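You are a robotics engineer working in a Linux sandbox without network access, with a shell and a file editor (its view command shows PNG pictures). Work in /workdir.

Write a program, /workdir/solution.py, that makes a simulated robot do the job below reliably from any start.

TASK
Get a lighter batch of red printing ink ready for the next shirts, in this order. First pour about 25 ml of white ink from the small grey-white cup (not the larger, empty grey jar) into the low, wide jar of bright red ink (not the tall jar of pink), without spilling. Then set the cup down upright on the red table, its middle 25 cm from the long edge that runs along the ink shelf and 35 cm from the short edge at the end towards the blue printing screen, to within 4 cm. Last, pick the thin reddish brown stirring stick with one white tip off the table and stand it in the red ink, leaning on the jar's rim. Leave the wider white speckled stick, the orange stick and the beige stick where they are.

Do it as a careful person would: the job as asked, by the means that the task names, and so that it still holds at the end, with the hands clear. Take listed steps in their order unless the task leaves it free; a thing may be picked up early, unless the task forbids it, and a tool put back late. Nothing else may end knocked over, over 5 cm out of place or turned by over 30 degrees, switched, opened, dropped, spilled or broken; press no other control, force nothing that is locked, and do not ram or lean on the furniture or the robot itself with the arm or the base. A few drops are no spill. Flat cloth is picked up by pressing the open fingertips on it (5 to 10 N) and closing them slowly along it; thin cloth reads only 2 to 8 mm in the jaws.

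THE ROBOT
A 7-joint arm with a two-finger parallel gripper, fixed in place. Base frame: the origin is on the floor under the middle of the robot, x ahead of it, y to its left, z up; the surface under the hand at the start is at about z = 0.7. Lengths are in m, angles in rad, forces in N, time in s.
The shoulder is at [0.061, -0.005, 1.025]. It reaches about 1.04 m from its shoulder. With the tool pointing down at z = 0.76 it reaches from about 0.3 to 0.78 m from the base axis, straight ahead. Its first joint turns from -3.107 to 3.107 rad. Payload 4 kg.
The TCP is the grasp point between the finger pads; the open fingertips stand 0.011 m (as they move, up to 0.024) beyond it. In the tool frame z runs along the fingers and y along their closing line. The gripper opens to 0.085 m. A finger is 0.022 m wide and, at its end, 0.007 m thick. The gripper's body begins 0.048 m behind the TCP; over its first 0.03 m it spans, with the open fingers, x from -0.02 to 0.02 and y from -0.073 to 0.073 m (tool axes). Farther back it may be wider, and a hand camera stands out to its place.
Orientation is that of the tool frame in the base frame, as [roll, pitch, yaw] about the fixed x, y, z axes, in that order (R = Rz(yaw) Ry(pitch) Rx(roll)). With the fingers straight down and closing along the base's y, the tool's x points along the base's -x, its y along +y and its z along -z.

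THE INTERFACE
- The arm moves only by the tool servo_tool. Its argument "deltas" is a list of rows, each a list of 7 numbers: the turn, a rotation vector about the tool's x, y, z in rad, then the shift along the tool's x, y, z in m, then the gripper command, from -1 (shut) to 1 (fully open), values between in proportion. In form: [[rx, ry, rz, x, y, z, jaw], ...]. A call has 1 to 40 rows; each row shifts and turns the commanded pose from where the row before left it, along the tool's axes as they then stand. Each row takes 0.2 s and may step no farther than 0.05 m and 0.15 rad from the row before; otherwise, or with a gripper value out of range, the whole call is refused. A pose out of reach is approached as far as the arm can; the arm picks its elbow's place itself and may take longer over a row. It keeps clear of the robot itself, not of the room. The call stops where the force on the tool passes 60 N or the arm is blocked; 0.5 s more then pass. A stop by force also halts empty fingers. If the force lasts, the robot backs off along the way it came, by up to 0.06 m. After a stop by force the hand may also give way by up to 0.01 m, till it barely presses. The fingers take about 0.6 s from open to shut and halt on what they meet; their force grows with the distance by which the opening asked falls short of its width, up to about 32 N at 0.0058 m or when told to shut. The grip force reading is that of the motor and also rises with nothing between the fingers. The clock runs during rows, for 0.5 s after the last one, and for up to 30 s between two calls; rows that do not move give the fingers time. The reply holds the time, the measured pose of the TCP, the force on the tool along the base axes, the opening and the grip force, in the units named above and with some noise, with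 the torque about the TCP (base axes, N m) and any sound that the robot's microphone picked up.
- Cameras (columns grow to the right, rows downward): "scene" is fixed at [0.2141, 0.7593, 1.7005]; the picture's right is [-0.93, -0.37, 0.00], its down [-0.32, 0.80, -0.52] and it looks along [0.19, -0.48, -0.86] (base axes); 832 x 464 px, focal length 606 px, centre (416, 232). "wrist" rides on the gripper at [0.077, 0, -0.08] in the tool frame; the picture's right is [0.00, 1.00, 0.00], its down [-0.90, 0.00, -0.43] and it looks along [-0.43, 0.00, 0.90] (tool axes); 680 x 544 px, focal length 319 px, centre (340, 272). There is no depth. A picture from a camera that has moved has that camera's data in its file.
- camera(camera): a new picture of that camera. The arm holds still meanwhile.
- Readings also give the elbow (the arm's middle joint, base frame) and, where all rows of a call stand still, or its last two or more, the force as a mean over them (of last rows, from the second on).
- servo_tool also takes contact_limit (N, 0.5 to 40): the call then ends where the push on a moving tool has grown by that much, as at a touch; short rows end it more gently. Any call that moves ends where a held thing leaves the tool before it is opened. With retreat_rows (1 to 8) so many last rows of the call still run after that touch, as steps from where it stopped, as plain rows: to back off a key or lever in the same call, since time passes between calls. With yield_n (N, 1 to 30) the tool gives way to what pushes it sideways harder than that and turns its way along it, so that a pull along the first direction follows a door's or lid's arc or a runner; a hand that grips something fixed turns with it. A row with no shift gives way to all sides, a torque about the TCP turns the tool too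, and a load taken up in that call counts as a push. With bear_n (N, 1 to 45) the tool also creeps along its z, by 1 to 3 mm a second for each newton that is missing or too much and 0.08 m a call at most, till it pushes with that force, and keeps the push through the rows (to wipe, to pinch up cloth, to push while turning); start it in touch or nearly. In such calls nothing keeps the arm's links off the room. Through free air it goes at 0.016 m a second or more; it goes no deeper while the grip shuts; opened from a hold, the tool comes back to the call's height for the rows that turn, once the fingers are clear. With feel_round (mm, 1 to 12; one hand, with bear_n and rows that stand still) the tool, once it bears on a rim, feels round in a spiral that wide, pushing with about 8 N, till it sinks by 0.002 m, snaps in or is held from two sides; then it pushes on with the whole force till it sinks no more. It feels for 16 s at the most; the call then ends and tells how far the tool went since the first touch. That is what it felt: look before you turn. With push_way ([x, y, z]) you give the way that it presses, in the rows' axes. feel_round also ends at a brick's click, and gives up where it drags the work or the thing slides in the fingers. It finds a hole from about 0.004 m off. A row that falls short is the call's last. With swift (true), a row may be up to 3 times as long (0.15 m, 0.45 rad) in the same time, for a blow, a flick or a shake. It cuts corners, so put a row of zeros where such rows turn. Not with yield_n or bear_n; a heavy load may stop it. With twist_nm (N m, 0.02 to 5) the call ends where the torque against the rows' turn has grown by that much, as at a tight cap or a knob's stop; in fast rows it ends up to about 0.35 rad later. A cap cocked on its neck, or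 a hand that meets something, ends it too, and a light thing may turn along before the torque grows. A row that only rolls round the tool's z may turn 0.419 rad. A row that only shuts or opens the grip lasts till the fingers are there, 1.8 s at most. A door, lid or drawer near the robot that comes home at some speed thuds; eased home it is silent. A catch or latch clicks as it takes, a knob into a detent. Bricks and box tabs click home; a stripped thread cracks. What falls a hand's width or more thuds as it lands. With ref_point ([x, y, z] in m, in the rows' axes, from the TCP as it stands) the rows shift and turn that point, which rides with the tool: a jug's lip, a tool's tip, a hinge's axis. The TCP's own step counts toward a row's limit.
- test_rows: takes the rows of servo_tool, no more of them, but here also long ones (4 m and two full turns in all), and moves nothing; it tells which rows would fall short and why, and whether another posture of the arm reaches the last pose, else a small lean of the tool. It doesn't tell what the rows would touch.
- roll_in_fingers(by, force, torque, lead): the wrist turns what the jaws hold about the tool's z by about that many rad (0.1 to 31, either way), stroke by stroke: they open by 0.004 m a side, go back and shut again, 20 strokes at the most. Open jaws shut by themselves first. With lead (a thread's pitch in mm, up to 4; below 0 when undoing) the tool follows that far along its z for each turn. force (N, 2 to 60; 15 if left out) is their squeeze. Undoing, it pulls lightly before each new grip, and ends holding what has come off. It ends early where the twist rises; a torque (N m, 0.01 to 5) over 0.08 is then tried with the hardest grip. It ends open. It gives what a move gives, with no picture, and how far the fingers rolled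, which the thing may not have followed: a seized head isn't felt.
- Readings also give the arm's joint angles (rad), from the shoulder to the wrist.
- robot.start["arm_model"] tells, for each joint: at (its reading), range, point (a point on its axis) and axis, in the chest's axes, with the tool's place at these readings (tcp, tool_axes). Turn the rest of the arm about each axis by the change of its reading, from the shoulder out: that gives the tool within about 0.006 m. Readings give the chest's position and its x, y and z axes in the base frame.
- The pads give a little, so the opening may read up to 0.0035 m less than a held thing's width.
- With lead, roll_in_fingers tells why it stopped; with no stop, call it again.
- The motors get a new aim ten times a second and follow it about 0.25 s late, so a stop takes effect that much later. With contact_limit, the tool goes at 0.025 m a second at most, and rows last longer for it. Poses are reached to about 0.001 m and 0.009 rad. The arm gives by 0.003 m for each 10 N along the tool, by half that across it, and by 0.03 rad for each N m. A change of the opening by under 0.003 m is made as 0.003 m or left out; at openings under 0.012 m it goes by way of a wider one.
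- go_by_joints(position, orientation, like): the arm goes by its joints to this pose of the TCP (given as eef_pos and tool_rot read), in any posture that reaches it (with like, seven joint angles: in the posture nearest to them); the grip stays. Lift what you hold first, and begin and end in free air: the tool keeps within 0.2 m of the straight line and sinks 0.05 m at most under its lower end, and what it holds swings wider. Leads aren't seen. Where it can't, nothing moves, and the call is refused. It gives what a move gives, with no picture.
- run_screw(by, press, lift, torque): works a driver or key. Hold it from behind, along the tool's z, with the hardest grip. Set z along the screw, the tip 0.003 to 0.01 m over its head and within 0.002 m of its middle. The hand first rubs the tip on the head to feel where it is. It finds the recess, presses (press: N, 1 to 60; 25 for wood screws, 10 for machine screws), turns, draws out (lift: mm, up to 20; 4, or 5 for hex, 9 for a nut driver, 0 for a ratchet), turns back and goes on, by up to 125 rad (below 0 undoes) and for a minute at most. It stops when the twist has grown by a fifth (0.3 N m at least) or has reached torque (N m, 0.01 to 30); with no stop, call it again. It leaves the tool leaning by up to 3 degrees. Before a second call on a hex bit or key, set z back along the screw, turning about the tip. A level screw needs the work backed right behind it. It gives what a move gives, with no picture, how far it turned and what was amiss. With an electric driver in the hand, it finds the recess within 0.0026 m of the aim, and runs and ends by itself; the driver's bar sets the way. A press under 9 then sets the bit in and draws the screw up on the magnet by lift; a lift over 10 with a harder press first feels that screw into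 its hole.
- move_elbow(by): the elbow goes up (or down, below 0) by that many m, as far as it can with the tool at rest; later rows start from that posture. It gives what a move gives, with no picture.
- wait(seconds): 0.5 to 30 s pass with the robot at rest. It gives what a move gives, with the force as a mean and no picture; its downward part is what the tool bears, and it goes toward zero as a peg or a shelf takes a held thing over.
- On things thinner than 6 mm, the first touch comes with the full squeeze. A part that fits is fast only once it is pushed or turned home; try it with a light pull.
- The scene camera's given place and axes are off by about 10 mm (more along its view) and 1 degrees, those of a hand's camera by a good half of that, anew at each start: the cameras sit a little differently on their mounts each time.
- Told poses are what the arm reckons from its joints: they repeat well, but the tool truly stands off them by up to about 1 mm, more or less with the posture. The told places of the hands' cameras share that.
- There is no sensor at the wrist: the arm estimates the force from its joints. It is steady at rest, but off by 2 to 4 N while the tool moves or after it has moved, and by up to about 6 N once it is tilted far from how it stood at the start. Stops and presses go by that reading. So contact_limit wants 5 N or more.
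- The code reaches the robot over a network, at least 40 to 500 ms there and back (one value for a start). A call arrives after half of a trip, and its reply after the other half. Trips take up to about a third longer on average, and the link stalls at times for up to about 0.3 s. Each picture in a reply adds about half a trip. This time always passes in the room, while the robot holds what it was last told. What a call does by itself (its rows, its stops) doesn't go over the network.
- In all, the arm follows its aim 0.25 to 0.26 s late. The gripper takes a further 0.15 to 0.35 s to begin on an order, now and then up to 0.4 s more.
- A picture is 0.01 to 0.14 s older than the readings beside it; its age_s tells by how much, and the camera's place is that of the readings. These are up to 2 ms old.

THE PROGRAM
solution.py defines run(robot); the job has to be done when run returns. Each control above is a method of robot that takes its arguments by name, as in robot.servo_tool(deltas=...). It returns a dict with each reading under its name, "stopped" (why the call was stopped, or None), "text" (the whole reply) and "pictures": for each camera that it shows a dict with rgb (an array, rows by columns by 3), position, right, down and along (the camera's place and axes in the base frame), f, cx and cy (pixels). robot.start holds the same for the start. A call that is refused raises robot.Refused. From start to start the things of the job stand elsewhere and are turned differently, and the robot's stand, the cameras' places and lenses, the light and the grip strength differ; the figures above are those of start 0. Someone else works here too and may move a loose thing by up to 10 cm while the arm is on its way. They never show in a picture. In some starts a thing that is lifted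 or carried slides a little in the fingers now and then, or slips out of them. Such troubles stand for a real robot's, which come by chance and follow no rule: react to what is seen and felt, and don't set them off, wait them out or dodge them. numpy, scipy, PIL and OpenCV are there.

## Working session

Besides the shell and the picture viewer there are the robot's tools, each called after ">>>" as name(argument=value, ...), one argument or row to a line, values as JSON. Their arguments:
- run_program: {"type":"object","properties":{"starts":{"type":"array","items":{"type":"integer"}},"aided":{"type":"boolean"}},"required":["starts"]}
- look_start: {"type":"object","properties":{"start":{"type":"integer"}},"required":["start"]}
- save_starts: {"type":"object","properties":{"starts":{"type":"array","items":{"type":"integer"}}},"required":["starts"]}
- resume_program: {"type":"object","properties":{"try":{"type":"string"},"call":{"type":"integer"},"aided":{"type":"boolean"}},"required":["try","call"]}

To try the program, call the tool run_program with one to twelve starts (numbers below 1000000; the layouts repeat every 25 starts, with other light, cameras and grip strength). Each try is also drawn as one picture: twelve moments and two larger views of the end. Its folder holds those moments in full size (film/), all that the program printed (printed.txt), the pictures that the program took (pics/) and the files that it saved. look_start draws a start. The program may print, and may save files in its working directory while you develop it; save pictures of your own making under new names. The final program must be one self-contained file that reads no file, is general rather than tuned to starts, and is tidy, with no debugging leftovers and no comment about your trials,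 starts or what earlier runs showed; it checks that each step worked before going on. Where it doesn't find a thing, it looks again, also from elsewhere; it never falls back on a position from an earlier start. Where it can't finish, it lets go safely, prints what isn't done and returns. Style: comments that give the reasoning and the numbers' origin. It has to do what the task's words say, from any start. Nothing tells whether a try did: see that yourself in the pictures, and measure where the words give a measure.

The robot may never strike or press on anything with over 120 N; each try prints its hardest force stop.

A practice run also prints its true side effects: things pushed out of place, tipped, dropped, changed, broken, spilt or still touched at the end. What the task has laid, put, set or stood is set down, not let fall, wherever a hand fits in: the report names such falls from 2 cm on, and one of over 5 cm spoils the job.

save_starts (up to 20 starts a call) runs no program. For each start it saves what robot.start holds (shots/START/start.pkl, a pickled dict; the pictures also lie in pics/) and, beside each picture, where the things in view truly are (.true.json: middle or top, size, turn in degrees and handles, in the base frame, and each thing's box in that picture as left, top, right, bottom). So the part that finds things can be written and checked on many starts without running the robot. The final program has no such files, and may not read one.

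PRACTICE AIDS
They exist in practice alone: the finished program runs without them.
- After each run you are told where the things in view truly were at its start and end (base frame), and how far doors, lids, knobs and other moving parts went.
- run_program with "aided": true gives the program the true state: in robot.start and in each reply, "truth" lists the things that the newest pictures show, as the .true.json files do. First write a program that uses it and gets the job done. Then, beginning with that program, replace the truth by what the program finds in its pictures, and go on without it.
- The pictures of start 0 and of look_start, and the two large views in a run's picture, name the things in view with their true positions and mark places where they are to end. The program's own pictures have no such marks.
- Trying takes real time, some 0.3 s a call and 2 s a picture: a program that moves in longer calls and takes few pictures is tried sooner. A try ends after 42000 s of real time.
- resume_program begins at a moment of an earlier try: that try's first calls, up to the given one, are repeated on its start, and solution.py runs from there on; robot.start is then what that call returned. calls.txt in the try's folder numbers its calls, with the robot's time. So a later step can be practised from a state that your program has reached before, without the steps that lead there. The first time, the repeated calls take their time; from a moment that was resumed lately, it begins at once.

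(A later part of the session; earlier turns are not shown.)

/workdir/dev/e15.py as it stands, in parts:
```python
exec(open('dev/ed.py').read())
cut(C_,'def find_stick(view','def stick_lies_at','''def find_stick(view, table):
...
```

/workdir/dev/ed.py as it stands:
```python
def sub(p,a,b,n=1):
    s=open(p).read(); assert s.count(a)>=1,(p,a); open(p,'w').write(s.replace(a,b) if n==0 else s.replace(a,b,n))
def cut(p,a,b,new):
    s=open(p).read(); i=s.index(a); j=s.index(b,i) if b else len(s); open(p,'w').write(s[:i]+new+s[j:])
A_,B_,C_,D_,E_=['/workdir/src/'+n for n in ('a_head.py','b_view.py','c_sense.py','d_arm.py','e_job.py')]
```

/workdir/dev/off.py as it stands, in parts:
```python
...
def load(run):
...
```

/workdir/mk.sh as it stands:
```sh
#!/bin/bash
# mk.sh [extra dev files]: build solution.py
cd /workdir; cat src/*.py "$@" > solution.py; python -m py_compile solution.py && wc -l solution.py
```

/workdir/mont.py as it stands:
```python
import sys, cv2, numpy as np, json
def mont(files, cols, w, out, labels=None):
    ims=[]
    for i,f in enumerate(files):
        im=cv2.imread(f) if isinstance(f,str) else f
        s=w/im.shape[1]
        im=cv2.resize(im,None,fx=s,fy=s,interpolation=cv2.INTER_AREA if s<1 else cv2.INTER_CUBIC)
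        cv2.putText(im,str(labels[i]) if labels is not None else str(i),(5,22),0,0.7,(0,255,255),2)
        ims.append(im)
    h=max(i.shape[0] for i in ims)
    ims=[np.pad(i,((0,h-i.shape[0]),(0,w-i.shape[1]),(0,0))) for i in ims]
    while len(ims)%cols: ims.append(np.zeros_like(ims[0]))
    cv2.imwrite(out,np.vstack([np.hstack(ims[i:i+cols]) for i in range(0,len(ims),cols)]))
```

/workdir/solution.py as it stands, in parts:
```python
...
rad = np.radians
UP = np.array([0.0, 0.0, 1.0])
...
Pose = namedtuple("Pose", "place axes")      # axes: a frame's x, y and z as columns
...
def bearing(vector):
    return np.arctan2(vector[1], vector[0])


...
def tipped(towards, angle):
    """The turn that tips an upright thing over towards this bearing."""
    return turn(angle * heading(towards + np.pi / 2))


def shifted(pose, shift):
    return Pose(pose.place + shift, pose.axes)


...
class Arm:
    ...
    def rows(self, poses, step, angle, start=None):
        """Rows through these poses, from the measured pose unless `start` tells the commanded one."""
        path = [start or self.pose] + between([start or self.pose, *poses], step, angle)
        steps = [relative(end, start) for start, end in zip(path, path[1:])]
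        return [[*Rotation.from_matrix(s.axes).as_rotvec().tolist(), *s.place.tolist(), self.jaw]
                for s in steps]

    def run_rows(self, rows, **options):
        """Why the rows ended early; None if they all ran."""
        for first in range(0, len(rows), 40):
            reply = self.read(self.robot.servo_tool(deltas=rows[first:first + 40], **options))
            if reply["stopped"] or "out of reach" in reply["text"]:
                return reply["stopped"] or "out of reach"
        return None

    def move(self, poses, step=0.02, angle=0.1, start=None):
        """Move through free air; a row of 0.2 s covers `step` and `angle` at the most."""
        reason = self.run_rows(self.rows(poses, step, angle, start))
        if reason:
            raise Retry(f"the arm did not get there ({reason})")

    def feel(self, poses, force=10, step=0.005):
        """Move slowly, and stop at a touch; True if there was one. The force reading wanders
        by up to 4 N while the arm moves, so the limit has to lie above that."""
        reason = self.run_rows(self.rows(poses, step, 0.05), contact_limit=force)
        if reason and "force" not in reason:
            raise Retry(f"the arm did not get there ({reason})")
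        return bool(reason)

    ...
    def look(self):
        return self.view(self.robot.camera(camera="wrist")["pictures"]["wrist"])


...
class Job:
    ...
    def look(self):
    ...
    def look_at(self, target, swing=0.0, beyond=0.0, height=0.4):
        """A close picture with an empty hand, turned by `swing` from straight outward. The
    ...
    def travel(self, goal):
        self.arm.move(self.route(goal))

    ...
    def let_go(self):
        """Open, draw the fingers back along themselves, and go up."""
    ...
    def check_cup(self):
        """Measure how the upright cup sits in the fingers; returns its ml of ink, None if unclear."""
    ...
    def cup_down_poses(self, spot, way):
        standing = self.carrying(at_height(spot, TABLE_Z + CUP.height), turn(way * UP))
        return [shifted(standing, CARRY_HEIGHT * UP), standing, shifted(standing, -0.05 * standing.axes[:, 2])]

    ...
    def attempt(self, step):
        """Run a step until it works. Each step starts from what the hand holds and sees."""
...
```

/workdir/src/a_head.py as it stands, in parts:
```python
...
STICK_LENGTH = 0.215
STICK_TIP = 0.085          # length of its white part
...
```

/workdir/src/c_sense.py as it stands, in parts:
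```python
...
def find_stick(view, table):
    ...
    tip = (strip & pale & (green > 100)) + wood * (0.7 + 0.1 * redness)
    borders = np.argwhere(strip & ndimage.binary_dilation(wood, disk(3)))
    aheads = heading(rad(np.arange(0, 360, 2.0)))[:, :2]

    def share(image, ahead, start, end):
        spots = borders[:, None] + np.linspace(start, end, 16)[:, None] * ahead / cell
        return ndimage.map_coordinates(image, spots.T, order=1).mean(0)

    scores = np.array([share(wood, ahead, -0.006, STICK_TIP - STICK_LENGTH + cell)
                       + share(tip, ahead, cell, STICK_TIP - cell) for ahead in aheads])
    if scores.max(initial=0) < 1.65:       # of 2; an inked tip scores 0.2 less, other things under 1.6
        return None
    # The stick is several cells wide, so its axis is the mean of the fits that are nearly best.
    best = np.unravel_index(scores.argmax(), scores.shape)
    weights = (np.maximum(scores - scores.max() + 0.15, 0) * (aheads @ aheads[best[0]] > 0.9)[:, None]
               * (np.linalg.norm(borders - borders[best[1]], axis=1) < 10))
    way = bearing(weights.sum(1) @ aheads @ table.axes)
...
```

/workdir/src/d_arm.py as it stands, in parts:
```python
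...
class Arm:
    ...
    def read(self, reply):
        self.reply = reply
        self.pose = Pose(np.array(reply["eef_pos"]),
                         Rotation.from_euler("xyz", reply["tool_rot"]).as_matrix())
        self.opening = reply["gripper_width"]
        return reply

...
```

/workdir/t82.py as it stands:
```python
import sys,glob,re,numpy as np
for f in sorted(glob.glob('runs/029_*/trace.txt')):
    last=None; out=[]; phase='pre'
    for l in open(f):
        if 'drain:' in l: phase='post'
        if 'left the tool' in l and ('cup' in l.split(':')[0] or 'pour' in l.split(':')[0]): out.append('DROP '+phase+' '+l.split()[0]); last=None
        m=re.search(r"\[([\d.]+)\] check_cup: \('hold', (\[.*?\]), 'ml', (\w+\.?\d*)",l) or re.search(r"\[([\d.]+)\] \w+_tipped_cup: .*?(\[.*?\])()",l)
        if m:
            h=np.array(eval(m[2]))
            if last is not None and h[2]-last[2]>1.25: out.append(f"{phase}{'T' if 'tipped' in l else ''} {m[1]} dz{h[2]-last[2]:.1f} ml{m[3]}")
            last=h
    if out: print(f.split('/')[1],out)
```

```bash
cd /workdir && python3 - <<'EOF'
exec(open('dev/ed.py').read())
sub(C_,'share(wood, ahead, -0.006, STICK_TIP - STICK_LENGTH + cell)','share(wood, ahead, -0.009, STICK_TIP - STICK_LENGTH)')
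EOF
python3 t90.py '023_*' | grep -o "lies, True, \[[^]]*\]" | tr '\n' ' '; echo; sed -i "s#runs/029_\*/trace.txt#runs/02[1237]_*/trace.txt#" t82.py; python3 t82.py; for r in 023_start127 027_start127 022_start130 022_start127; do echo == $r; grep "cup: \|'pour'\|drain" runs/$r/trace.txt | grep -v "see:\|search" | cut -c1-150; done
```

```text
lies, True, [-1.0, -1.0] lies, True, [-2.0, 1.0] lies, True, [-4.0, -1.0] lies, True, [-2.0, 0.0] lies, True, [-4.0, 0.0] lies, True, [-1.0, 0.0] lies, True, [-1.0, -2.0] lies, True, [-3.0, 0.0] lies, True, [-3.0, 1.0] lies, True, [-3.0, -0.0] lies, True, [-0.0, 1.0] lies, True, [-1.0, -0.0] lies, True, [-3.0, -0.0] lies, True, [-4.0, -1.0] 
021_start107 ['pre 116.9 dz1.7 mlNone', 'pre 126.2 dz3.4 mlNone', 'preT 130.6 dz6.7 ml', 'pre 140.8 dz5.1 mlNone', 'DROP pre [181.3]']
021_start109 ['preT 102.8 dz3.3 ml']
021_start110 ['preT 109.9 dz2.1 ml', 'preT 146.9 dz1.3 ml', 'pre 187.7 dz3.8 mlNone', 'pre 206.9 dz2.4 mlNone']
021_start53 ['preT 111.0 dz1.5 ml']
022_start107 ['pre 86.5 dz1.3 ml141.4', 'preT 92.1 dz1.3 ml']
022_start127 ['post 112.0 dz3.4 mlNone']
022_start130 ['DROP pre [95.5]', 'post 161.4 dz1.8 mlNone']
022_start131 ['post 142.0 dz7.0 mlNone']
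023_start107 ['preT 92.2 dz1.3 ml']
023_start108 ['preT 108.2 dz1.4 ml']
023_start110 ['preT 107.0 dz1.5 ml']
023_start127 ['post 128.0 dz1.3 mlNone']
023_start135 ['preT 103.5 dz1.3 ml']
027_start127 ['post 127.2 dz3.6 mlNone']
027_start130 ['DROP pre [96.0]', 'preT 141.9 dz2.4 ml']
027_start134 ['DROP pre [90.4]']
027_start152 ['DROP pre [85.6]', 'post 155.6 dz3.0 mlNone']
027_start159 ['preT 94.1 dz3.2 ml', 'postT 175.7 dz3.5 ml', 'postT 253.2 dz2.7 ml', 'post 291.4 dz3.7 mlNone', 'postT 343.7 dz6.9 ml', 'postT 389.5 dz1.8 ml', 'postT 468.1 dz1.5 ml']
027_start161 ['preT 114.0 dz2.3 ml']
== 023_start127
[82.4] check_cup: ('hold', [-0.3, -1.3, -22.2], 'ml', 113.7, 'w', 0.0778, 26.7, ([0.9, 3.1, 1.3], 0))
[85.6] check_cup: ('hold', [-0.2, -1.3, -22.3], 'ml', 113.4, 'w', 0.0778, 26.2, ([0.7, 2.8, 0.4], 0))
[85.6] choose: ('pour', [83, 40], 'az', 31, 'room', 16.7, 'stretch', 0.0)
[89.8] check_cup: ('hold', [-0.4, -0.3, -22.3], 'ml', 114.1, 'w', 0.0778, 27.2, ([-0.4, 2.8, 1.2], 0))
   match 0.8[93.0] watch_tipped_cup: ('paste', 'tilt', 54.89, 'true', 55, [-0.4, -0.4, -23.0], 0.0778)
   match 0.88[94.7] watch_tipped_cup: ('paste', 'tilt', 80.42, 'true', 80, [0.3, 0.1, -22.9], 0.0778)
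   match 0.93[96.2] watch_tipped_cup: ('paste', 'tilt', 81.52, 'true', 81, [-0.1, -0.2, -23.3], 0.0778)
   match 0.97[97.9] watch_tipped_cup: ('paste', 'tilt', 79.23, 'true', 79, [0.5, 0.1, -22.3], 0.0778)
   white 8[123.3] drain: (np.True_, 'aim', 81.81, 'fill', 113.4)
[128.0] check_cup: ('hold', [1.2, -1.6, -21.0], 'ml', None, 'w', 0.0778, 26.3, ([-1.3, 1.8, 0.5], 3))
[130.1] check_cup: ('hold', [1.1, -2.0, -21.3], 'ml', None, 'w', 0.0778, 26.3, ([-0.9, 1.8, 0.6], 3))
== 027_start127
[81.4] check_cup: ('hold', [0.1, -1.3, -22.5], 'ml', 113.3, 'w', 0.0778, 26.8, ([0.7, 3.1, 1.1], 0))
[84.7] check_cup: ('hold', [0.3, -1.3, -22.7], 'ml', 113.3, 'w', 0.0778, 26.9, ([0.4, 2.9, 0.4], 0))
[84.7] choose: ('pour', [83, 40], 'az', 31, 'room', 16.6, 'stretch', 0.0)
[88.9] check_cup: ('hold', [-0.0, -0.5, -22.9], 'ml', 113.8, 'w', 0.0778, 27.0, ([-1.2, 2.3, 0.9], 0))
   match 0.78[92.2] reseat_tipped_cup: ('paste', 'tilt', 55.23, 'true', 55, [0.1, -0.6, -23.5], 0.0778)
   match 0.89[93.9] reseat_tipped_cup: ('paste', 'tilt', 80.08, 'true', 80, [0.4, -0.1, -22.4], 0.0778)
   match 0.92[95.4] reseat_tipped_cup: ('paste', 'tilt', 81.95, 'true', 82, [0.7, -0.0, -22.5], 0.0778)
   match 0.93[97.0] reseat_tipped_cup: ('paste', 'tilt', 81.74, 'true', 82, [0.7, -0.1, -23.1], 0.0778)
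   white 9[122.7] drain: (np.True_, 'aim', 81.84, 'fill', 113.3)
[122.7] reseat_tipped_cup: ('runny', 'tilt', 20.16, 'true', 20, [0.1, -0.5, -22.8], 0.0778)
[127.2] check_cup: ('hold', [1.1, -1.6, -19.2], 'ml', None, 'w', 0.0778, 26.7, ([-1.1, 1.9, 0.5], 2))
[130.0] check_cup: ('hold', [1.2, -1.4, -19.2], 'ml', None, 'w', 0.0778, 26.6, ([-1.0, 1.9, 1.0], 2))
== 022_start130
[91.7] check_cup: ('hold', [0.4, -0.7, -21.4], 'ml', 138.8, 'w', 0.08, 32.8, ([1.3, -0.5, 1.4], 0))
[130.1] check_cup: ('hold', [0.0, -0.3, -22.2], 'ml', 139.0, 'w', 0.0784, 32.3, ([0.8, 0.0, 1.2], 0))
[133.8] check_cup: ('hold', [-0.1, -0.5, -22.3], 'ml', 139.7, 'w', 0.0784, 32.4, ([1.4, 0.1, 1.7], 0))
[133.8] choose: ('pour', [3, -20], 'az', 46, 'room', 30.0, 'stretch', 0.0)
[136.9] check_cup: ('hold', [-0.3, 0.1, -21.8], 'ml', 138.1, 'w', 0.0784, 32.8, ([1.9, -0.1, 1.5], 1))
   match 0.99[141.1] watch_tipped_cup: ('paste', 'tilt', 53.0, 'true', 53, [-0.1, -0.3, -22.3], 0.0776)
   match 0.95[143.4] watch_tipped_cup: ('paste', 'tilt', 74.92, 'true', 75, [-0.3, -0.5, -22.8], 0.0776)
   match 0.98[145.3] watch_tipped_cup: ('paste', 'tilt', 76.49, 'true', 76, [0.1, -0.5, -22.2], 0.0776)
   match 0.98[147.3] watch_tipped_cup: ('paste', 'tilt', 75.98, 'true', 76, [0.3, -0.5, -22.4], 0.0776)
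   white 12[154.2] drain: (np.True_, 'aim', 76.2, 'fill', 138.1)
[161.4] check_cup: ('hold', [-0.2, 0.7, -20.6], 'ml', None, 'w', 0.0776, 30.2, ([-0.3, -1.1, 1.8], 3))
[164.1] check_cup: ('hold', [0.3, -0.1, -20.6], 'ml', None, 'w', 0.0776, 29.7, ([-0.7, -1.1, 1.5], 3))
== 022_start127
[81.6] check_cup: ('hold', [-0.0, -1.4, -21.8], 'ml', 113.6, 'w', 0.0778, 26.8, ([0.7, 2.8, 1.1], 0))
[84.7] check_cup: ('hold', [0.3, -1.1, -21.8], 'ml', 113.1, 'w', 0.0778, 26.0, ([0.0, 2.7, 0.2], 0))
[84.7] choose: ('pour', [-7, -40], 'az', 35, 'room', 15.0, 'stretch', 0.0)
[87.7] check_cup: ('hold', [1.1, -1.8, -21.8], 'ml', 112.8, 'w', 0.0778, 26.8, ([1.7, 2.2, 0.5], 0))
   match 0.98[91.1] watch_tipped_cup: ('paste', 'tilt', 54.6, 'true', 55, [1.0, -1.8, -21.0], 0.0778)
   match 0.9[92.7] watch_tipped_cup: ('paste', 'tilt', 80.99, 'true', 81, [0.8, -1.8, -21.8], 0.0778)
   match 0.85[94.3] watch_tipped_cup: ('paste', 'tilt', 81.81, 'true', 82, [0.6, -2.0, -21.2], 0.0778)
   match 0.82[96.0] watch_tipped_cup: ('paste', 'tilt', 81.81, 'true', 82, [0.3, -1.5, -21.2], 0.0778)
   white 7[103.2] drain: (np.True_, 'aim', 81.95, 'fill', 112.8)
[109.7] check_cup: ('hold', [0.1, -2.0, -22.1], 'ml', None, 'w', 0.0778, 26.3, ([0.9, 3.3, 0.3], 1))
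[112.0] check_cup: ('hold', [0.5, -1.6, -18.7], 'ml', None, 'w', 0.0778, 26.2, ([-0.0, 2.8, 0.4], 2))
```

```bash
cd /workdir && for f in x_drip x_tilt x_slide x_cycle x_watch; do echo "#### $f"; cat dev/$f.py; done; ls runs | tr '\n' ' ' | cut -c1-3000
```

```text
#### x_drip

import os
CASES = {127: dict(plan=rad([83, 40]), jar=[0.6235, 0.4088, 0.7844], hold=[0.5, 0.1, -22.3], swing=0, spot=[0.76, 0.30], way=rad(22))}
def mini(robot, case):
    c = CASES[case]
    job = Job.__new__(Job); arm = job.arm = Arm.__new__(Arm); job.robot = arm.robot = robot
    arm.jaw = -1; arm.mount = np.zeros(6); arm.read(robot.start); arm.shoulder = np.array([0.061, 0, 1.025]); arm.hand_length = 0.3
    job.rims = {JAR: np.array(c['jar'])}; job.load = CUP; job.views = []
    job.hold = Pose(np.array(c['hold']) / 1e3, turn([0, rad(c['swing']), 0]) @ tool_axes(0, GRASP_LEAN))
    return job, c
def snap(job): job.robot.camera(camera='scene')
def finish(job, c):
    arm = job.arm
    above, standing, _ = job.cup_down_poses(np.array(c['spot']), c['way'])
    arm.move(arm.sweep(raised(arm.pose, above.place[2]), above)); snap(job)
    arm.move([shifted(standing, 0.02 * UP)], step=0.015); snap(job)
    arm.feel([shifted(standing, 0.01 * UP), shifted(standing, -0.012 * UP)], 6, 0.003); snap(job)
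    job.let_go(); snap(job)
    job.look_at(np.array([*c['spot'], 0.7]) + 0.1 * heading(c['way'] + c['plan'][1]), height=0.3)
def _run(robot):
    job, c = mini(robot, CASE); plan = c['plan']
    print('tilt', np.degrees(job.cup_tilt()))
    shed(job, plan)
    job.tip(plan, 0); snap(job)
    finish(job, c)
#### x_tilt

def _run(robot):
    job = Job(robot); arm = job.arm
    for step in (job.survey, job.take_cup): job.attempt(step)
    home = job.taken_from
    way = bearing(home.axes[:, 0])
    print('fill', job.fill)
    for i, tilt in enumerate(TILTS):
        base = at_height(home.place, TABLE_Z + CUP.height)
        flat = job.carrying(base, turn(way * UP))
        arm.move([shifted(flat, 0.05 * UP)], step=0.015)
        if STIR:
            arm.move([Pose(flat.place + 0.05 * UP, tipped(way, rad(25)) @ flat.axes)]); 
        lean = Pose(flat.place, tipped(way, rad(tilt)) @ flat.axes)
        arm.move([shifted(lean, 0.02 * UP)], step=0.015)
        arm.look()
        arm.feel([shifted(lean, 0.01 * UP), shifted(lean, -0.012 * UP)], 6, 0.003)
        arm.grip(FULL_OPENING); arm.wait(4)
        arm.move([flat]); 
        job.close_on(CUP, Pose(base, turn(way * UP)), 0)
        ml = job.check_cup()
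        robot.camera(camera='scene')
        print(i, tilt, ml and round(float(ml), 1), end='; ')
    job.put_back()
#### x_slide

def _run(robot):
    job = Job(robot); arm = job.arm
    job.attempt(job.survey)
    t = job.table; end = np.sign((job.spot - t.middle) @ t.axes[0])
    spots = [t.point(end * a, b) for a, b in ((0.12, -0.2), (0.12, -0.09), (0.35, -0.2), (0.35, -0.09), (0.46, -0.2), (0.235, 0.02))]
    for (pause, slide), spot in zip(CASES, spots):
        for _ in range(3):
            try:
                if not job.load: job.take_cup()
                way = bearing(spot)
                above, flat, _ = job.cup_down_poses(spot, way)
                job.travel(above); job.check_cup() if spot is spots[0] else None
                above, flat, _ = job.cup_down_poses(spot, way)
                arm.move([Pose(flat.place + 0.05 * UP, tipped(way, rad(50)) @ flat.axes)]); arm.wait(2)
                arm.move([shifted(flat, 0.02 * UP)])
                if pause: arm.wait(pause)
                arm.look()
                arm.feel([shifted(flat, 0.01 * UP), shifted(flat, -0.012 * UP)], 6, 0.003)
                arm.move([shifted(arm.pose, slide * heading(way + np.pi / 2))])
                arm.wait(2)
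                robot.camera(camera='scene')
                arm.move([above], step=0.01)
                print(pause, slide, np.round(spot, 2), end='; ')
                break
            except Retry as e:
                print(e); job.recover()
    job.put_back()
    job.look_at(np.mean(spots, 0), height=0.45)
    robot.camera(camera='scene')
#### x_cycle

def cyc_look(job): job.arm.look()
def _run(robot):
    job = Job(robot); arm = job.arm
    job.attempt(job.survey)
    for i in range(N):
        try:
            if job.cup_hangs_low(): job.put_back()
            if not job.load: job.take_cup()
            plan = job.reach_jar()
            job.tip(plan, LOOK_TILT); job.watch_tipped_cup()
            job.tip(plan, rad(70)); arm.wait(3)
            job.tip(plan, DRIP_TILT); arm.wait(3); cyc_look(job)
            job.tip(plan, 0); cyc_look(job)
            way = bearing(job.spot)
            above, standing, _ = job.cup_down_poses(job.spot, way)
            job.travel(above); cyc_look(job); job.check_cup()
            robot.camera(camera='scene')
            standing = job.cup_down_poses(job.spot, way)[1]
            arm.move([shifted(standing, 0.02 * UP)], step=0.015)
            arm.feel([shifted(standing, 0.01 * UP), shifted(standing, -0.012 * UP)], 6, 0.003); arm.wait(1)
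            arm.move([above]); cyc_look(job)
            robot.camera(camera='scene')
        except Retry as e:
            print(i, e); job.recover()
    job.put_back()
N = 8
#### x_watch

import random
_feel, _let_go, _choose = Arm.feel, Job.let_go, Job.choose
def in_step(name): return any(x.name == name for x in traceback.extract_stack())
def feel(self, *a, **k):
    if in_step('set_cup_down') and not in_step('take_cup'): self.robot.camera(camera='scene')
    r = _feel(self, *a, **k)
    if in_step('set_cup_down') and not in_step('take_cup'): self.robot.camera(camera='scene')
    return r
def let_go(self):
    _let_go(self)
    if in_step('set_cup_down'): self.robot.camera(camera='scene')
FORCED = []
def choose(self, options, what, target=None):
    if what == 'take the stick' and not FORCED and FORCE:
        FORCED.append(1); options = random.sample(options[1:], 3); print('forced', [round(o[0], 3) for o in options], file=TRACE)
    return _choose(self, options, what, target)
Arm.feel, Job.let_go, Job.choose = feel, let_go, choose
FORCE = True
002_start1 003_start0 004_start0 005_start0 006_start0 007_start1 007_start3 007_start4 007_start6 007_start8 007_start9 008_start1 008_start4 008_start6 009_start0 009_start10 009_start11 009_start12 009_start2 009_start3 009_start4 009_start5 009_start6 009_start7 009_start8 009_start9 010_start0 010_start3 010_start4 011_start0 011_start27 011_start3 011_start31 011_start5 011_start7 012_start0 012_start7 013_start27 013_start4 014_start0 014_start26 015_start0 015_start1 016_start0 016_start1 016_start26 016_start27 017_start2 017_start3 017_start4 017_start5 017_start6 017_start7 017_start8 017_start9 018_start1 018_start3 018_start5 018_start6 018_start8 018_start9 019_start50 019_start51 019_start52 019_start53 019_start54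 019_start55 019_start56 019_start57 019_start58 019_start59 020_start53 020_start54 020_start75 020_start76 020_start77 020_start80 020_start81 020_start82 020_start84 020_start85 020_start86 020_start87 021_start100 021_start101 021_start102 021_start104 021_start105 021_start106 021_start107 021_start108 021_start109 021_start110 021_start111 021_start53 022_start107 022_start110 022_start111 022_start125 022_start126 022_start127 022_start128 022_start129 022_start130 022_start131 022_start133 022_start134 023_start106 023_start107 023_start108 023_start110 023_start111 023_start127 023_start130 023_start131 023_start132 023_start134 023_start135 023_start137 024_start127 025_start127 026_start127 026_start130 027_start127 027_start130 027_start134 027_start137 027_start152 027_start155 027_start159 027_start161 028_start127 028_start130 029_start127 029_start130 
```

```bash
cd /workdir && cat > dev/x_jolt.py <<'EOF'

def jolt(job, size=0.03, n=3):
    arm = job.arm; p = arm.pose
    path = [shifted(p, -size * UP), p] * n
    arm.run_rows(arm.rows(path + [p], 0.14, 0.4), swift=True)
def _run(robot):
    job = Job(robot); arm = job.arm
    for step in (job.survey, job.pour): job.attempt(step)
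    arm.look()
    way = bearing(job.spot)
    above, standing, _ = job.cup_down_poses(job.spot, way)
    job.travel(above); job.check_cup()
    robot.camera(camera='scene')
    jolt(job); job.check_cup()
    robot.camera(camera='scene')
    standing = job.cup_down_poses(job.spot, way)[1]
    arm.move([shifted(standing, 0.02 * UP)], step=0.015); job.check_cup()
    standing = job.cup_down_poses(job.spot, way)[1]
    arm.feel([shifted(standing, 0.01 * UP), shifted(standing, -0.012 * UP)], 6, 0.003)
    job.let_go()
    job.look_at(job.spot, 0, beyond=0.15, height=0.35)
    robot.camera(camera='scene')
EOF
./mk.sh dev/wrap.py dev/x_jolt.py && python3 -c "import ast;ast.parse(open('solution.py').read())"
```

```text
1546 solution.py
```

>>> run_program(
  starts=[127,130,175,176,184],
  aided=true,
)

```text
start 127: the program ran to its end; ended at 147 s after 77 calls; force stops 0; side effects: none; picture: runs/030_start127/film.png
truly, at the start (base frame, m): white mixing cup middle [0.414, 0.419, 0.747], turned 52.0 degrees; red ink jar middle [0.624, 0.405, 0.743], turned -70.0 degrees; folding table top [0.58, 0.297, 0.7], turned -45.0 degrees; stirring stick middle [0.652, 0.073, 0.702], turned -45.0 degrees; sponge middle [0.274, 0.394, 0.718]; paper sheet middle [0.292, 0.394, 0.7], its own corners [[0.202, 0.314, 0.7], [0.352, 0.29, 0.7], [0.381, 0.474, 0.7], [0.231, 0.498, 0.7]], 100% lying open
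truly, at the end (base frame, m): white mixing cup middle [0.756, 0.297, 0.747], turned 36.0 degrees; red ink jar middle [0.624, 0.405, 0.743], turned -70.0 degrees; folding table top [0.58, 0.297, 0.7], turned -45.0 degrees; stirring stick middle [0.652, 0.073, 0.702], turned -45.0 degrees; red jar top [0.624, 0.405, 0.704], turned -70.0 degrees; stirring stick middle [0.881, 0.378, 0.757], turned -86.0 degrees; blue jar middle [0.843, 0.483, 0.778], turned -45.0 degrees; oil pouch middle [0.915, 0.163, 0.802], turned -45.0 degrees; yellow mixing cup middle [0.924, 0.382, 0.729], turned -45.0 degrees; stirring stick middle [0.743, 0.542, 0.811], turned 179.0 degrees; green jar middle [0.742, 0.526, 0.78], turned -45.0 degrees; orange jar middle [1.057, 0.291, 0.763], turned -45.0 degrees; pink jar middle [0.646, 0.584, 0.778], turned -45.0 degrees
end at 146.4 calls 75 low elbow 1.166

start 130: the program ran to its end; ended at 167 s after 76 calls; force stops 0; side effects: none; picture: runs/030_start130/film.png
truly, at the start (base frame, m): white mixing cup middle [0.268, 0.329, 0.747], turned -146.0 degrees; red ink jar middle [0.447, 0.422, 0.743], turned 35.0 degrees; folding table top [0.403, 0.333, 0.7], turned -45.0 degrees; stirring stick middle [0.475, 0.108, 0.702], turned -45.0 degrees; sponge middle [0.097, 0.429, 0.718]; paper sheet middle [0.115, 0.429, 0.7], its own corners [[0.026, 0.349, 0.7], [0.176, 0.326, 0.7], [0.205, 0.509, 0.7], [0.055, 0.533, 0.7]], 100% lying open; open mixing tub middle [0.01, 0.612, 0.748], turned -45.0 degrees; flat stick middle [-0.074, 0.588, 0.702], turned 46.0 degrees; empty grey jar middle [0.267, 0.713, 0.766], turned -45.0 degrees
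truly, at the end (base frame, m): white mixing cup middle [0.591, 0.35, 0.747], turned -110.0 degrees; red ink jar middle [0.447, 0.422, 0.743], turned 35.0 degrees; folding table top [0.403, 0.333, 0.7], turned -45.0 degrees; stirring stick middle [0.475, 0.108, 0.702], turned -45.0 degrees; stirring stick middle [0.704, 0.413, 0.757], turned -86.0 degrees; blue jar middle [0.667, 0.519, 0.778], turned -45.0 degrees; yellow mixing cup middle [0.747, 0.417, 0.729], turned -45.0 degrees; stirring stick middle [0.566, 0.577, 0.811], turned 179.0 degrees; green jar middle [0.565, 0.562, 0.78], turned -45.0 degrees; oil pouch middle [0.739, 0.198, 0.802], turned -45.0 degrees; orange jar middle [0.88, 0.326, 0.763], turned -45.0 degrees; pink jar middle [0.469, 0.62, 0.778], turned -45.0 degrees; stirring stick middle [1.048, 0.62, 0.9], turned -110.0 degrees; dried-out jar middle [0.959, 0.733, 0.886], turned -45.0 degrees; peach ink jar middle [1.059, 0.618, 0.888], turned -45.0 degrees; dried-out jar middle [0.855, 0.811, 0.874], turned -45.0 degrees
end at 165.8 calls 75 low elbow 1.178

start 175: the program ran to its end; ended at 157 s after 76 calls; force stops 0; side effects: none; picture: runs/030_start175/film.png
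truly, at the start (base frame, m): white mixing cup middle [0.32, 0.491, 0.747], turned 142.0 degrees; red ink jar middle [0.453, 0.38, 0.743], turned 81.0 degrees; folding table top [0.474, 0.262, 0.7], turned -45.0 degrees; stirring stick middle [0.546, 0.037, 0.702], turned -45.0 degrees
truly, at the end (base frame, m): white mixing cup middle [0.656, 0.278, 0.747], turned 118.0 degrees; red ink jar middle [0.453, 0.38, 0.743], turned 81.0 degrees; folding table top [0.474, 0.262, 0.7], turned -45.0 degrees; stirring stick middle [0.546, 0.037, 0.702], turned -45.0 degrees; stirring stick middle [0.775, 0.342, 0.757], turned -86.0 degrees; blue jar middle [0.738, 0.448, 0.778], turned -45.0 degrees; yellow mixing cup middle [0.818, 0.346, 0.729], turned -45.0 degrees; oil pouch middle [0.809, 0.127, 0.802], turned -45.0 degrees; stirring stick middle [0.637, 0.506, 0.811], turned 179.0 degrees; green jar middle [0.636, 0.491, 0.78], turned -45.0 degrees; orange jar middle [0.951, 0.255, 0.763], turned -45.0 degrees; pink jar middle [0.54, 0.549, 0.778], turned -45.0 degrees; stirring stick middle [1.118, 0.549, 0.9], turned -110.0 degrees; peach ink jar middle [1.13, 0.547, 0.888], turned -45.0 degrees; dried-out jar middle [1.03, 0.662, 0.886], turned -45.0 degrees
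end at 157.0 calls 75 low elbow 1.154

start 176: the program ran to its end; ended at 183 s after 95 calls; force stops 0; side effects: none; picture: runs/030_start176/film.png
truly, at the start (base frame, m): white mixing cup middle [0.342, 0.516, 0.747], turned -41.0 degrees; red ink jar middle [0.418, 0.387, 0.743], turned -141.0 degrees; folding table top [0.403, 0.333, 0.7], turned -45.0 degrees; stirring stick middle [0.475, 0.108, 0.702], turned -45.0 degrees; red jar top [0.418, 0.387, 0.704], turned -141.0 degrees; stirring stick middle [0.566, 0.577, 0.811], turned 179.0 degrees; sponge middle [0.097, 0.429, 0.718]
truly, at the end (base frame, m): white mixing cup middle [0.584, 0.343, 0.747], turned -44.0 degrees; red ink jar middle [0.418, 0.387, 0.743], turned -141.0 degrees; folding table top [0.403, 0.333, 0.7], turned -45.0 degrees; stirring stick middle [0.475, 0.108, 0.702], turned -45.0 degrees; red jar top [0.418, 0.387, 0.704], turned -141.0 degrees; stirring stick middle [0.704, 0.413, 0.757], turned -86.0 degrees; blue jar middle [0.667, 0.519, 0.778], turned -45.0 degrees; yellow mixing cup middle [0.747, 0.417, 0.729], turned -45.0 degrees; stirring stick middle [0.566, 0.577, 0.811], turned 179.0 degrees; green jar middle [0.565, 0.562, 0.78], turned -45.0 degrees; oil pouch middle [0.739, 0.198, 0.802], turned -45.0 degrees; orange jar middle [0.88, 0.326, 0.763], turned -45.0 degrees; pink jar middle [0.469, 0.62, 0.778], turned -45.0 degrees; dried-out jar middle [0.959, 0.733, 0.886], turned -45.0 degrees
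Setback: the arm did not get there (stopped in row 6: the held thing left the tool; the commanded pose is now the measured one).
end at 182.3 calls 93 low elbow 1.1351

start 184: the program ran to its end; ended at 154 s after 76 calls; force stops 0; side effects: none; picture: runs/030_start184/film.png
truly, at the start (base frame, m): white mixing cup middle [0.346, 0.564, 0.747], turned -133.0 degrees; red ink jar middle [0.423, 0.457, 0.743], turned -147.0 degrees; folding table top [0.368, 0.368, 0.7], turned -45.0 degrees; stirring stick middle [0.44, 0.143, 0.702], turned -45.0 degrees; red jar top [0.423, 0.457, 0.704], turned -147.0 degrees; oil pouch middle [0.703, 0.233, 0.802], turned -45.0 degrees; stirring stick middle [0.669, 0.448, 0.757], turned -86.0 degrees
truly, at the end (base frame, m): white mixing cup middle [0.552, 0.384, 0.747], turned -97.0 degrees; red ink jar middle [0.423, 0.457, 0.743], turned -147.0 degrees; folding table top [0.368, 0.368, 0.7], turned -45.0 degrees; stirring stick middle [0.44, 0.143, 0.702], turned -45.0 degrees; red jar top [0.423, 0.457, 0.704], turned -147.0 degrees; stirring stick middle [0.669, 0.448, 0.757], turned -86.0 degrees; blue jar middle [0.631, 0.554, 0.778], turned -45.0 degrees; yellow mixing cup middle [0.712, 0.452, 0.729], turned -45.0 degrees; stirring stick middle [0.531, 0.612, 0.811], turned 179.0 degrees; green jar middle [0.53, 0.597, 0.78], turned -45.0 degrees; oil pouch middle [0.703, 0.233, 0.802], turned -45.0 degrees; orange jar middle [0.845, 0.362, 0.763], turned -45.0 degrees; pink jar middle [0.434, 0.655, 0.778], turned -45.0 degrees; dried-out jar middle [0.923, 0.768, 0.886], turned -45.0 degrees; peach ink jar middle [1.024, 0.654, 0.888], turned -45.0 degrees; dried-out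 jar middle [0.82, 0.846, 0.874], turned -45.0 degrees
end at 154.0 calls 75 low elbow 1.2281
```

```bash
cd /workdir && cat > t91.py <<'EOF'
exec(open('dev/off.py').read())
from mont import mont
ims=[];lab=[]
for run in sys.argv[1:]:
    V,S,m=load(run)
    for v in V[-5:-1]:
        ims.append((255*(v.rgb[200:440,200:480,::-1]/255)**0.7).astype(np.uint8).copy()); lab.append(f"{run[9:]} {v.read['t']}")
    v=V[-1]; ims.append(v.rgb[220:460,200:480,::-1].astype(np.uint8).copy()); lab.append('end')
mont(ims,5,330,'v/m.png',lab)
EOF
python3 t91.py 030_start127 030_start130 030_start175 030_start176 030_start184; for r in 127 130 175 176 184; do grep "'pour'\|drain" runs/030_start$r/trace.txt | cut -c1-140; grep check_cup runs/030_start$r/trace.txt | tail -n 3 | cut -c1-120; done
```

```text
[85.5] choose: ('pour', [-7, -40], 'az', 35, 'room', 14.9, 'stretch', 3.2)
   over True   over True[122.0] drain: (np.True_, 'aim', 81.83, 'fill', 113.3)
[126.6] check_cup: ('hold', [0.3, -2.1, -17.7], 'ml', None, 'w', 0.077, 26.3, ([1.5, 3.2, 0.4], 0))
[129.7] check_cup: ('hold', [0.4, -1.8, -17.4], 'ml', None, 'w', 0.077, 26.2, ([1.1, 2.5, 0.3], 0))
[132.8] check_cup: ('hold', [0.6, -1.7, -17.5], 'ml', None, 'w', 0.077, 26.0, ([0.8, 3.0, -0.0], 0))
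[96.7] choose: ('pour', [3, -20], 'az', 46, 'room', 29.4, 'stretch', 0.0)
   over True   over True[135.4] drain: (np.True_, 'aim', 75.95, 'fill', 139.2)
[140.6] check_cup: ('hold', [2.8, -0.0, -19.9], 'ml', None, 'w', 0.0787, 28.9, ([0.2, -0.8, 2.1], 1))
[144.1] check_cup: ('hold', [2.9, 0.0, -19.5], 'ml', None, 'w', 0.0787, 28.5, ([0.5, 0.2, 1.7], 1))
[147.1] check_cup: ('hold', [2.9, -0.1, -20.0], 'ml', None, 'w', 0.0787, 28.6, ([0.2, -0.5, 2.0], 1))
[86.8] choose: ('pour', [10, -20], 'az', 42, 'room', 31.1, 'stretch', 0.0)
   over True   over True[126.7] drain: (np.True_, 'aim', 75.58, 'fill', 140.8)
[131.6] check_cup: ('hold', [-0.8, 1.0, -20.2], 'ml', None, 'w', 0.0796, 22.7, ([-0.4, -1.1, 0.3], 1))
[135.6] check_cup: ('hold', [-1.2, 1.2, -20.6], 'ml', None, 'w', 0.0796, 22.2, ([-0.1, -1.5, 0.5], 1))
[138.3] check_cup: ('hold', [-1.4, 1.1, -20.6], 'ml', None, 'w', 0.0796, 22.5, ([0.5, -0.7, -0.3], 0))
[115.7] choose: ('pour', [83, 20], 'az', 40, 'room', 30.8, 'stretch', 0.0)
   over True   over False   white 9[153.8] drain: (np.True_, 'aim', 79.19, 'fill', 124.9)
[158.6] check_cup: ('hold', [1.3, -1.3, -17.6], 'ml', None, 'w', 0.0772, 23.2, ([-0.4, 0.6, -0.1], 1))
[161.0] check_cup: ('hold', [2.1, -1.4, -10.4], 'ml', None, 'w', 0.0772, 23.4, ([-1.9, 0.3, -0.2], 2))
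[163.2] check_cup: ('hold', [1.9, -1.2, -10.3], 'ml', None, 'w', 0.0772, 23.6, ([-1.2, 0.4, -0.7], 1))
[87.8] choose: ('pour', [-3, -20], 'az', 50, 'room', 30.0, 'stretch', 0.0)
   over True   over True[124.7] drain: (np.True_, 'aim', 78.85, 'fill', 126.4)
[129.1] check_cup: ('hold', [0.5, 0.9, -20.5], 'ml', None, 'w', 0.0779, 34.1, ([0.9, -1.7, -0.4], 0))
[131.7] check_cup: ('hold', [0.4, 1.0, -20.1], 'ml', None, 'w', 0.0779, 34.6, ([0.8, -0.7, -0.6], 0))
[134.2] check_cup: ('hold', [0.7, 1.0, -20.2], 'ml', None, 'w', 0.0779, 34.9, ([1.1, -1.0, -1.0], 0))
```

View /workdir/v/m.png

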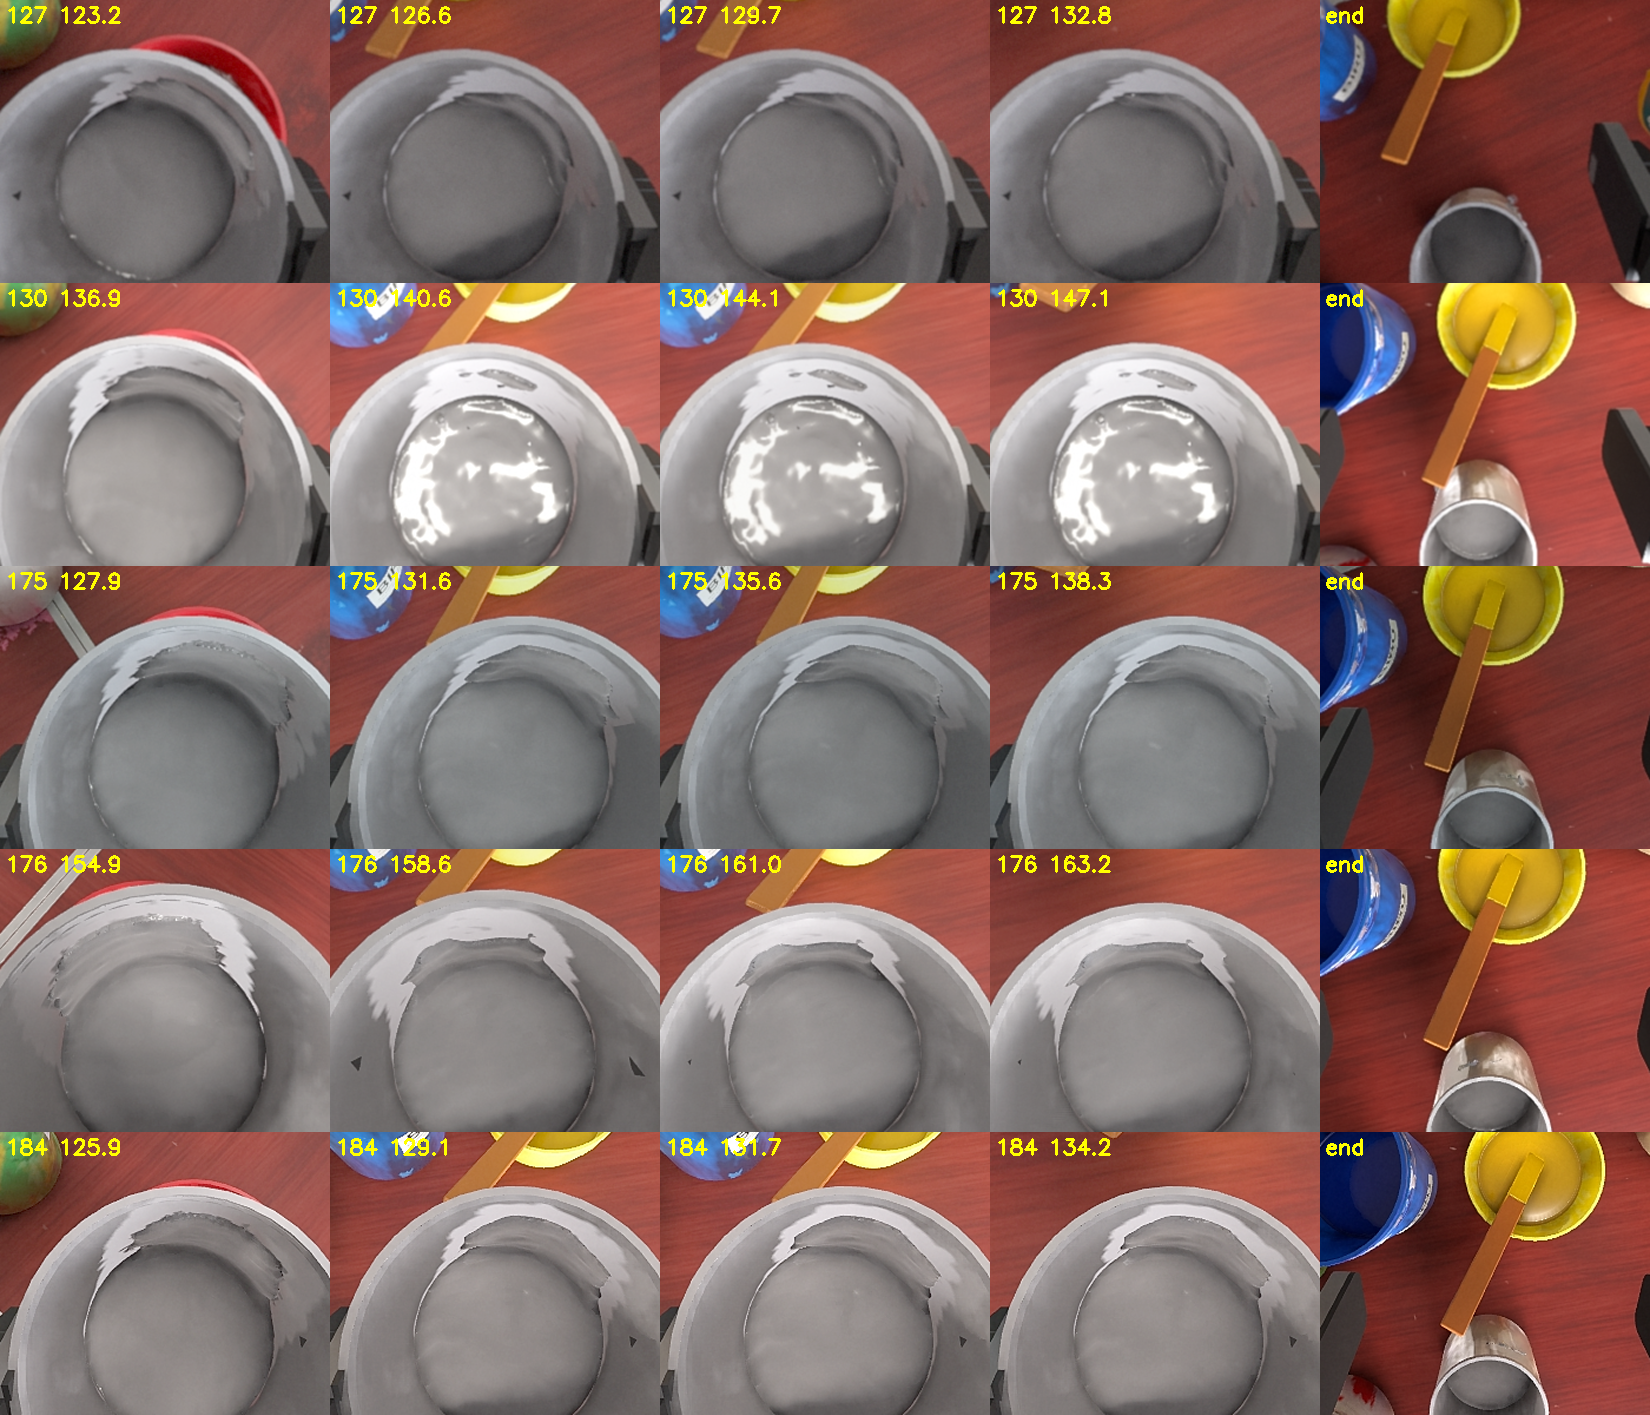

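```bash
cd /workdir && cat > dev/x_jolt.py <<'EOF'

PLAN = []
_reach = Job.reach_jar
def reach_jar(self):
    p = _reach(self); PLAN[:] = p; return p
Job.reach_jar = reach_jar
def _run(robot):
    job = Job(robot); arm = job.arm
    for step in (job.survey, job.pour): job.attempt(step)
    arm.look()
    way = bearing(job.spot)
    above, standing, _ = job.cup_down_poses(job.spot, way)
    job.travel(above); job.check_cup()
    standing = job.cup_down_poses(job.spot, way)[1]
    low = shifted(standing, 0.03 * UP)
    arm.move([low], step=0.015)
    lean = Pose(low.place, tipped(way, rad(10)) @ low.axes)
    arm.move([lean, low] * 14, angle=0.06)
    arm.look()
    arm.move([Pose(standing.place + 0.012 * UP, lean.axes), shifted(standing, 0.004 * UP)])
    arm.feel([shifted(standing, -0.012 * UP)], 6, 0.003)
    job.let_go()
    job.look_at(job.spot, 0, beyond=0.15, height=0.35)
    job.look_at(job.spot, np.sign(PLAN[1] + 1e-3) * rad(40), beyond=0.2, height=0.36)
    robot.camera(camera='scene')
EOF
./mk.sh dev/wrap.py dev/x_jolt.py && python3 -c "import ast;ast.parse(open('solution.py').read())"
```

```text
1549 solution.py
```

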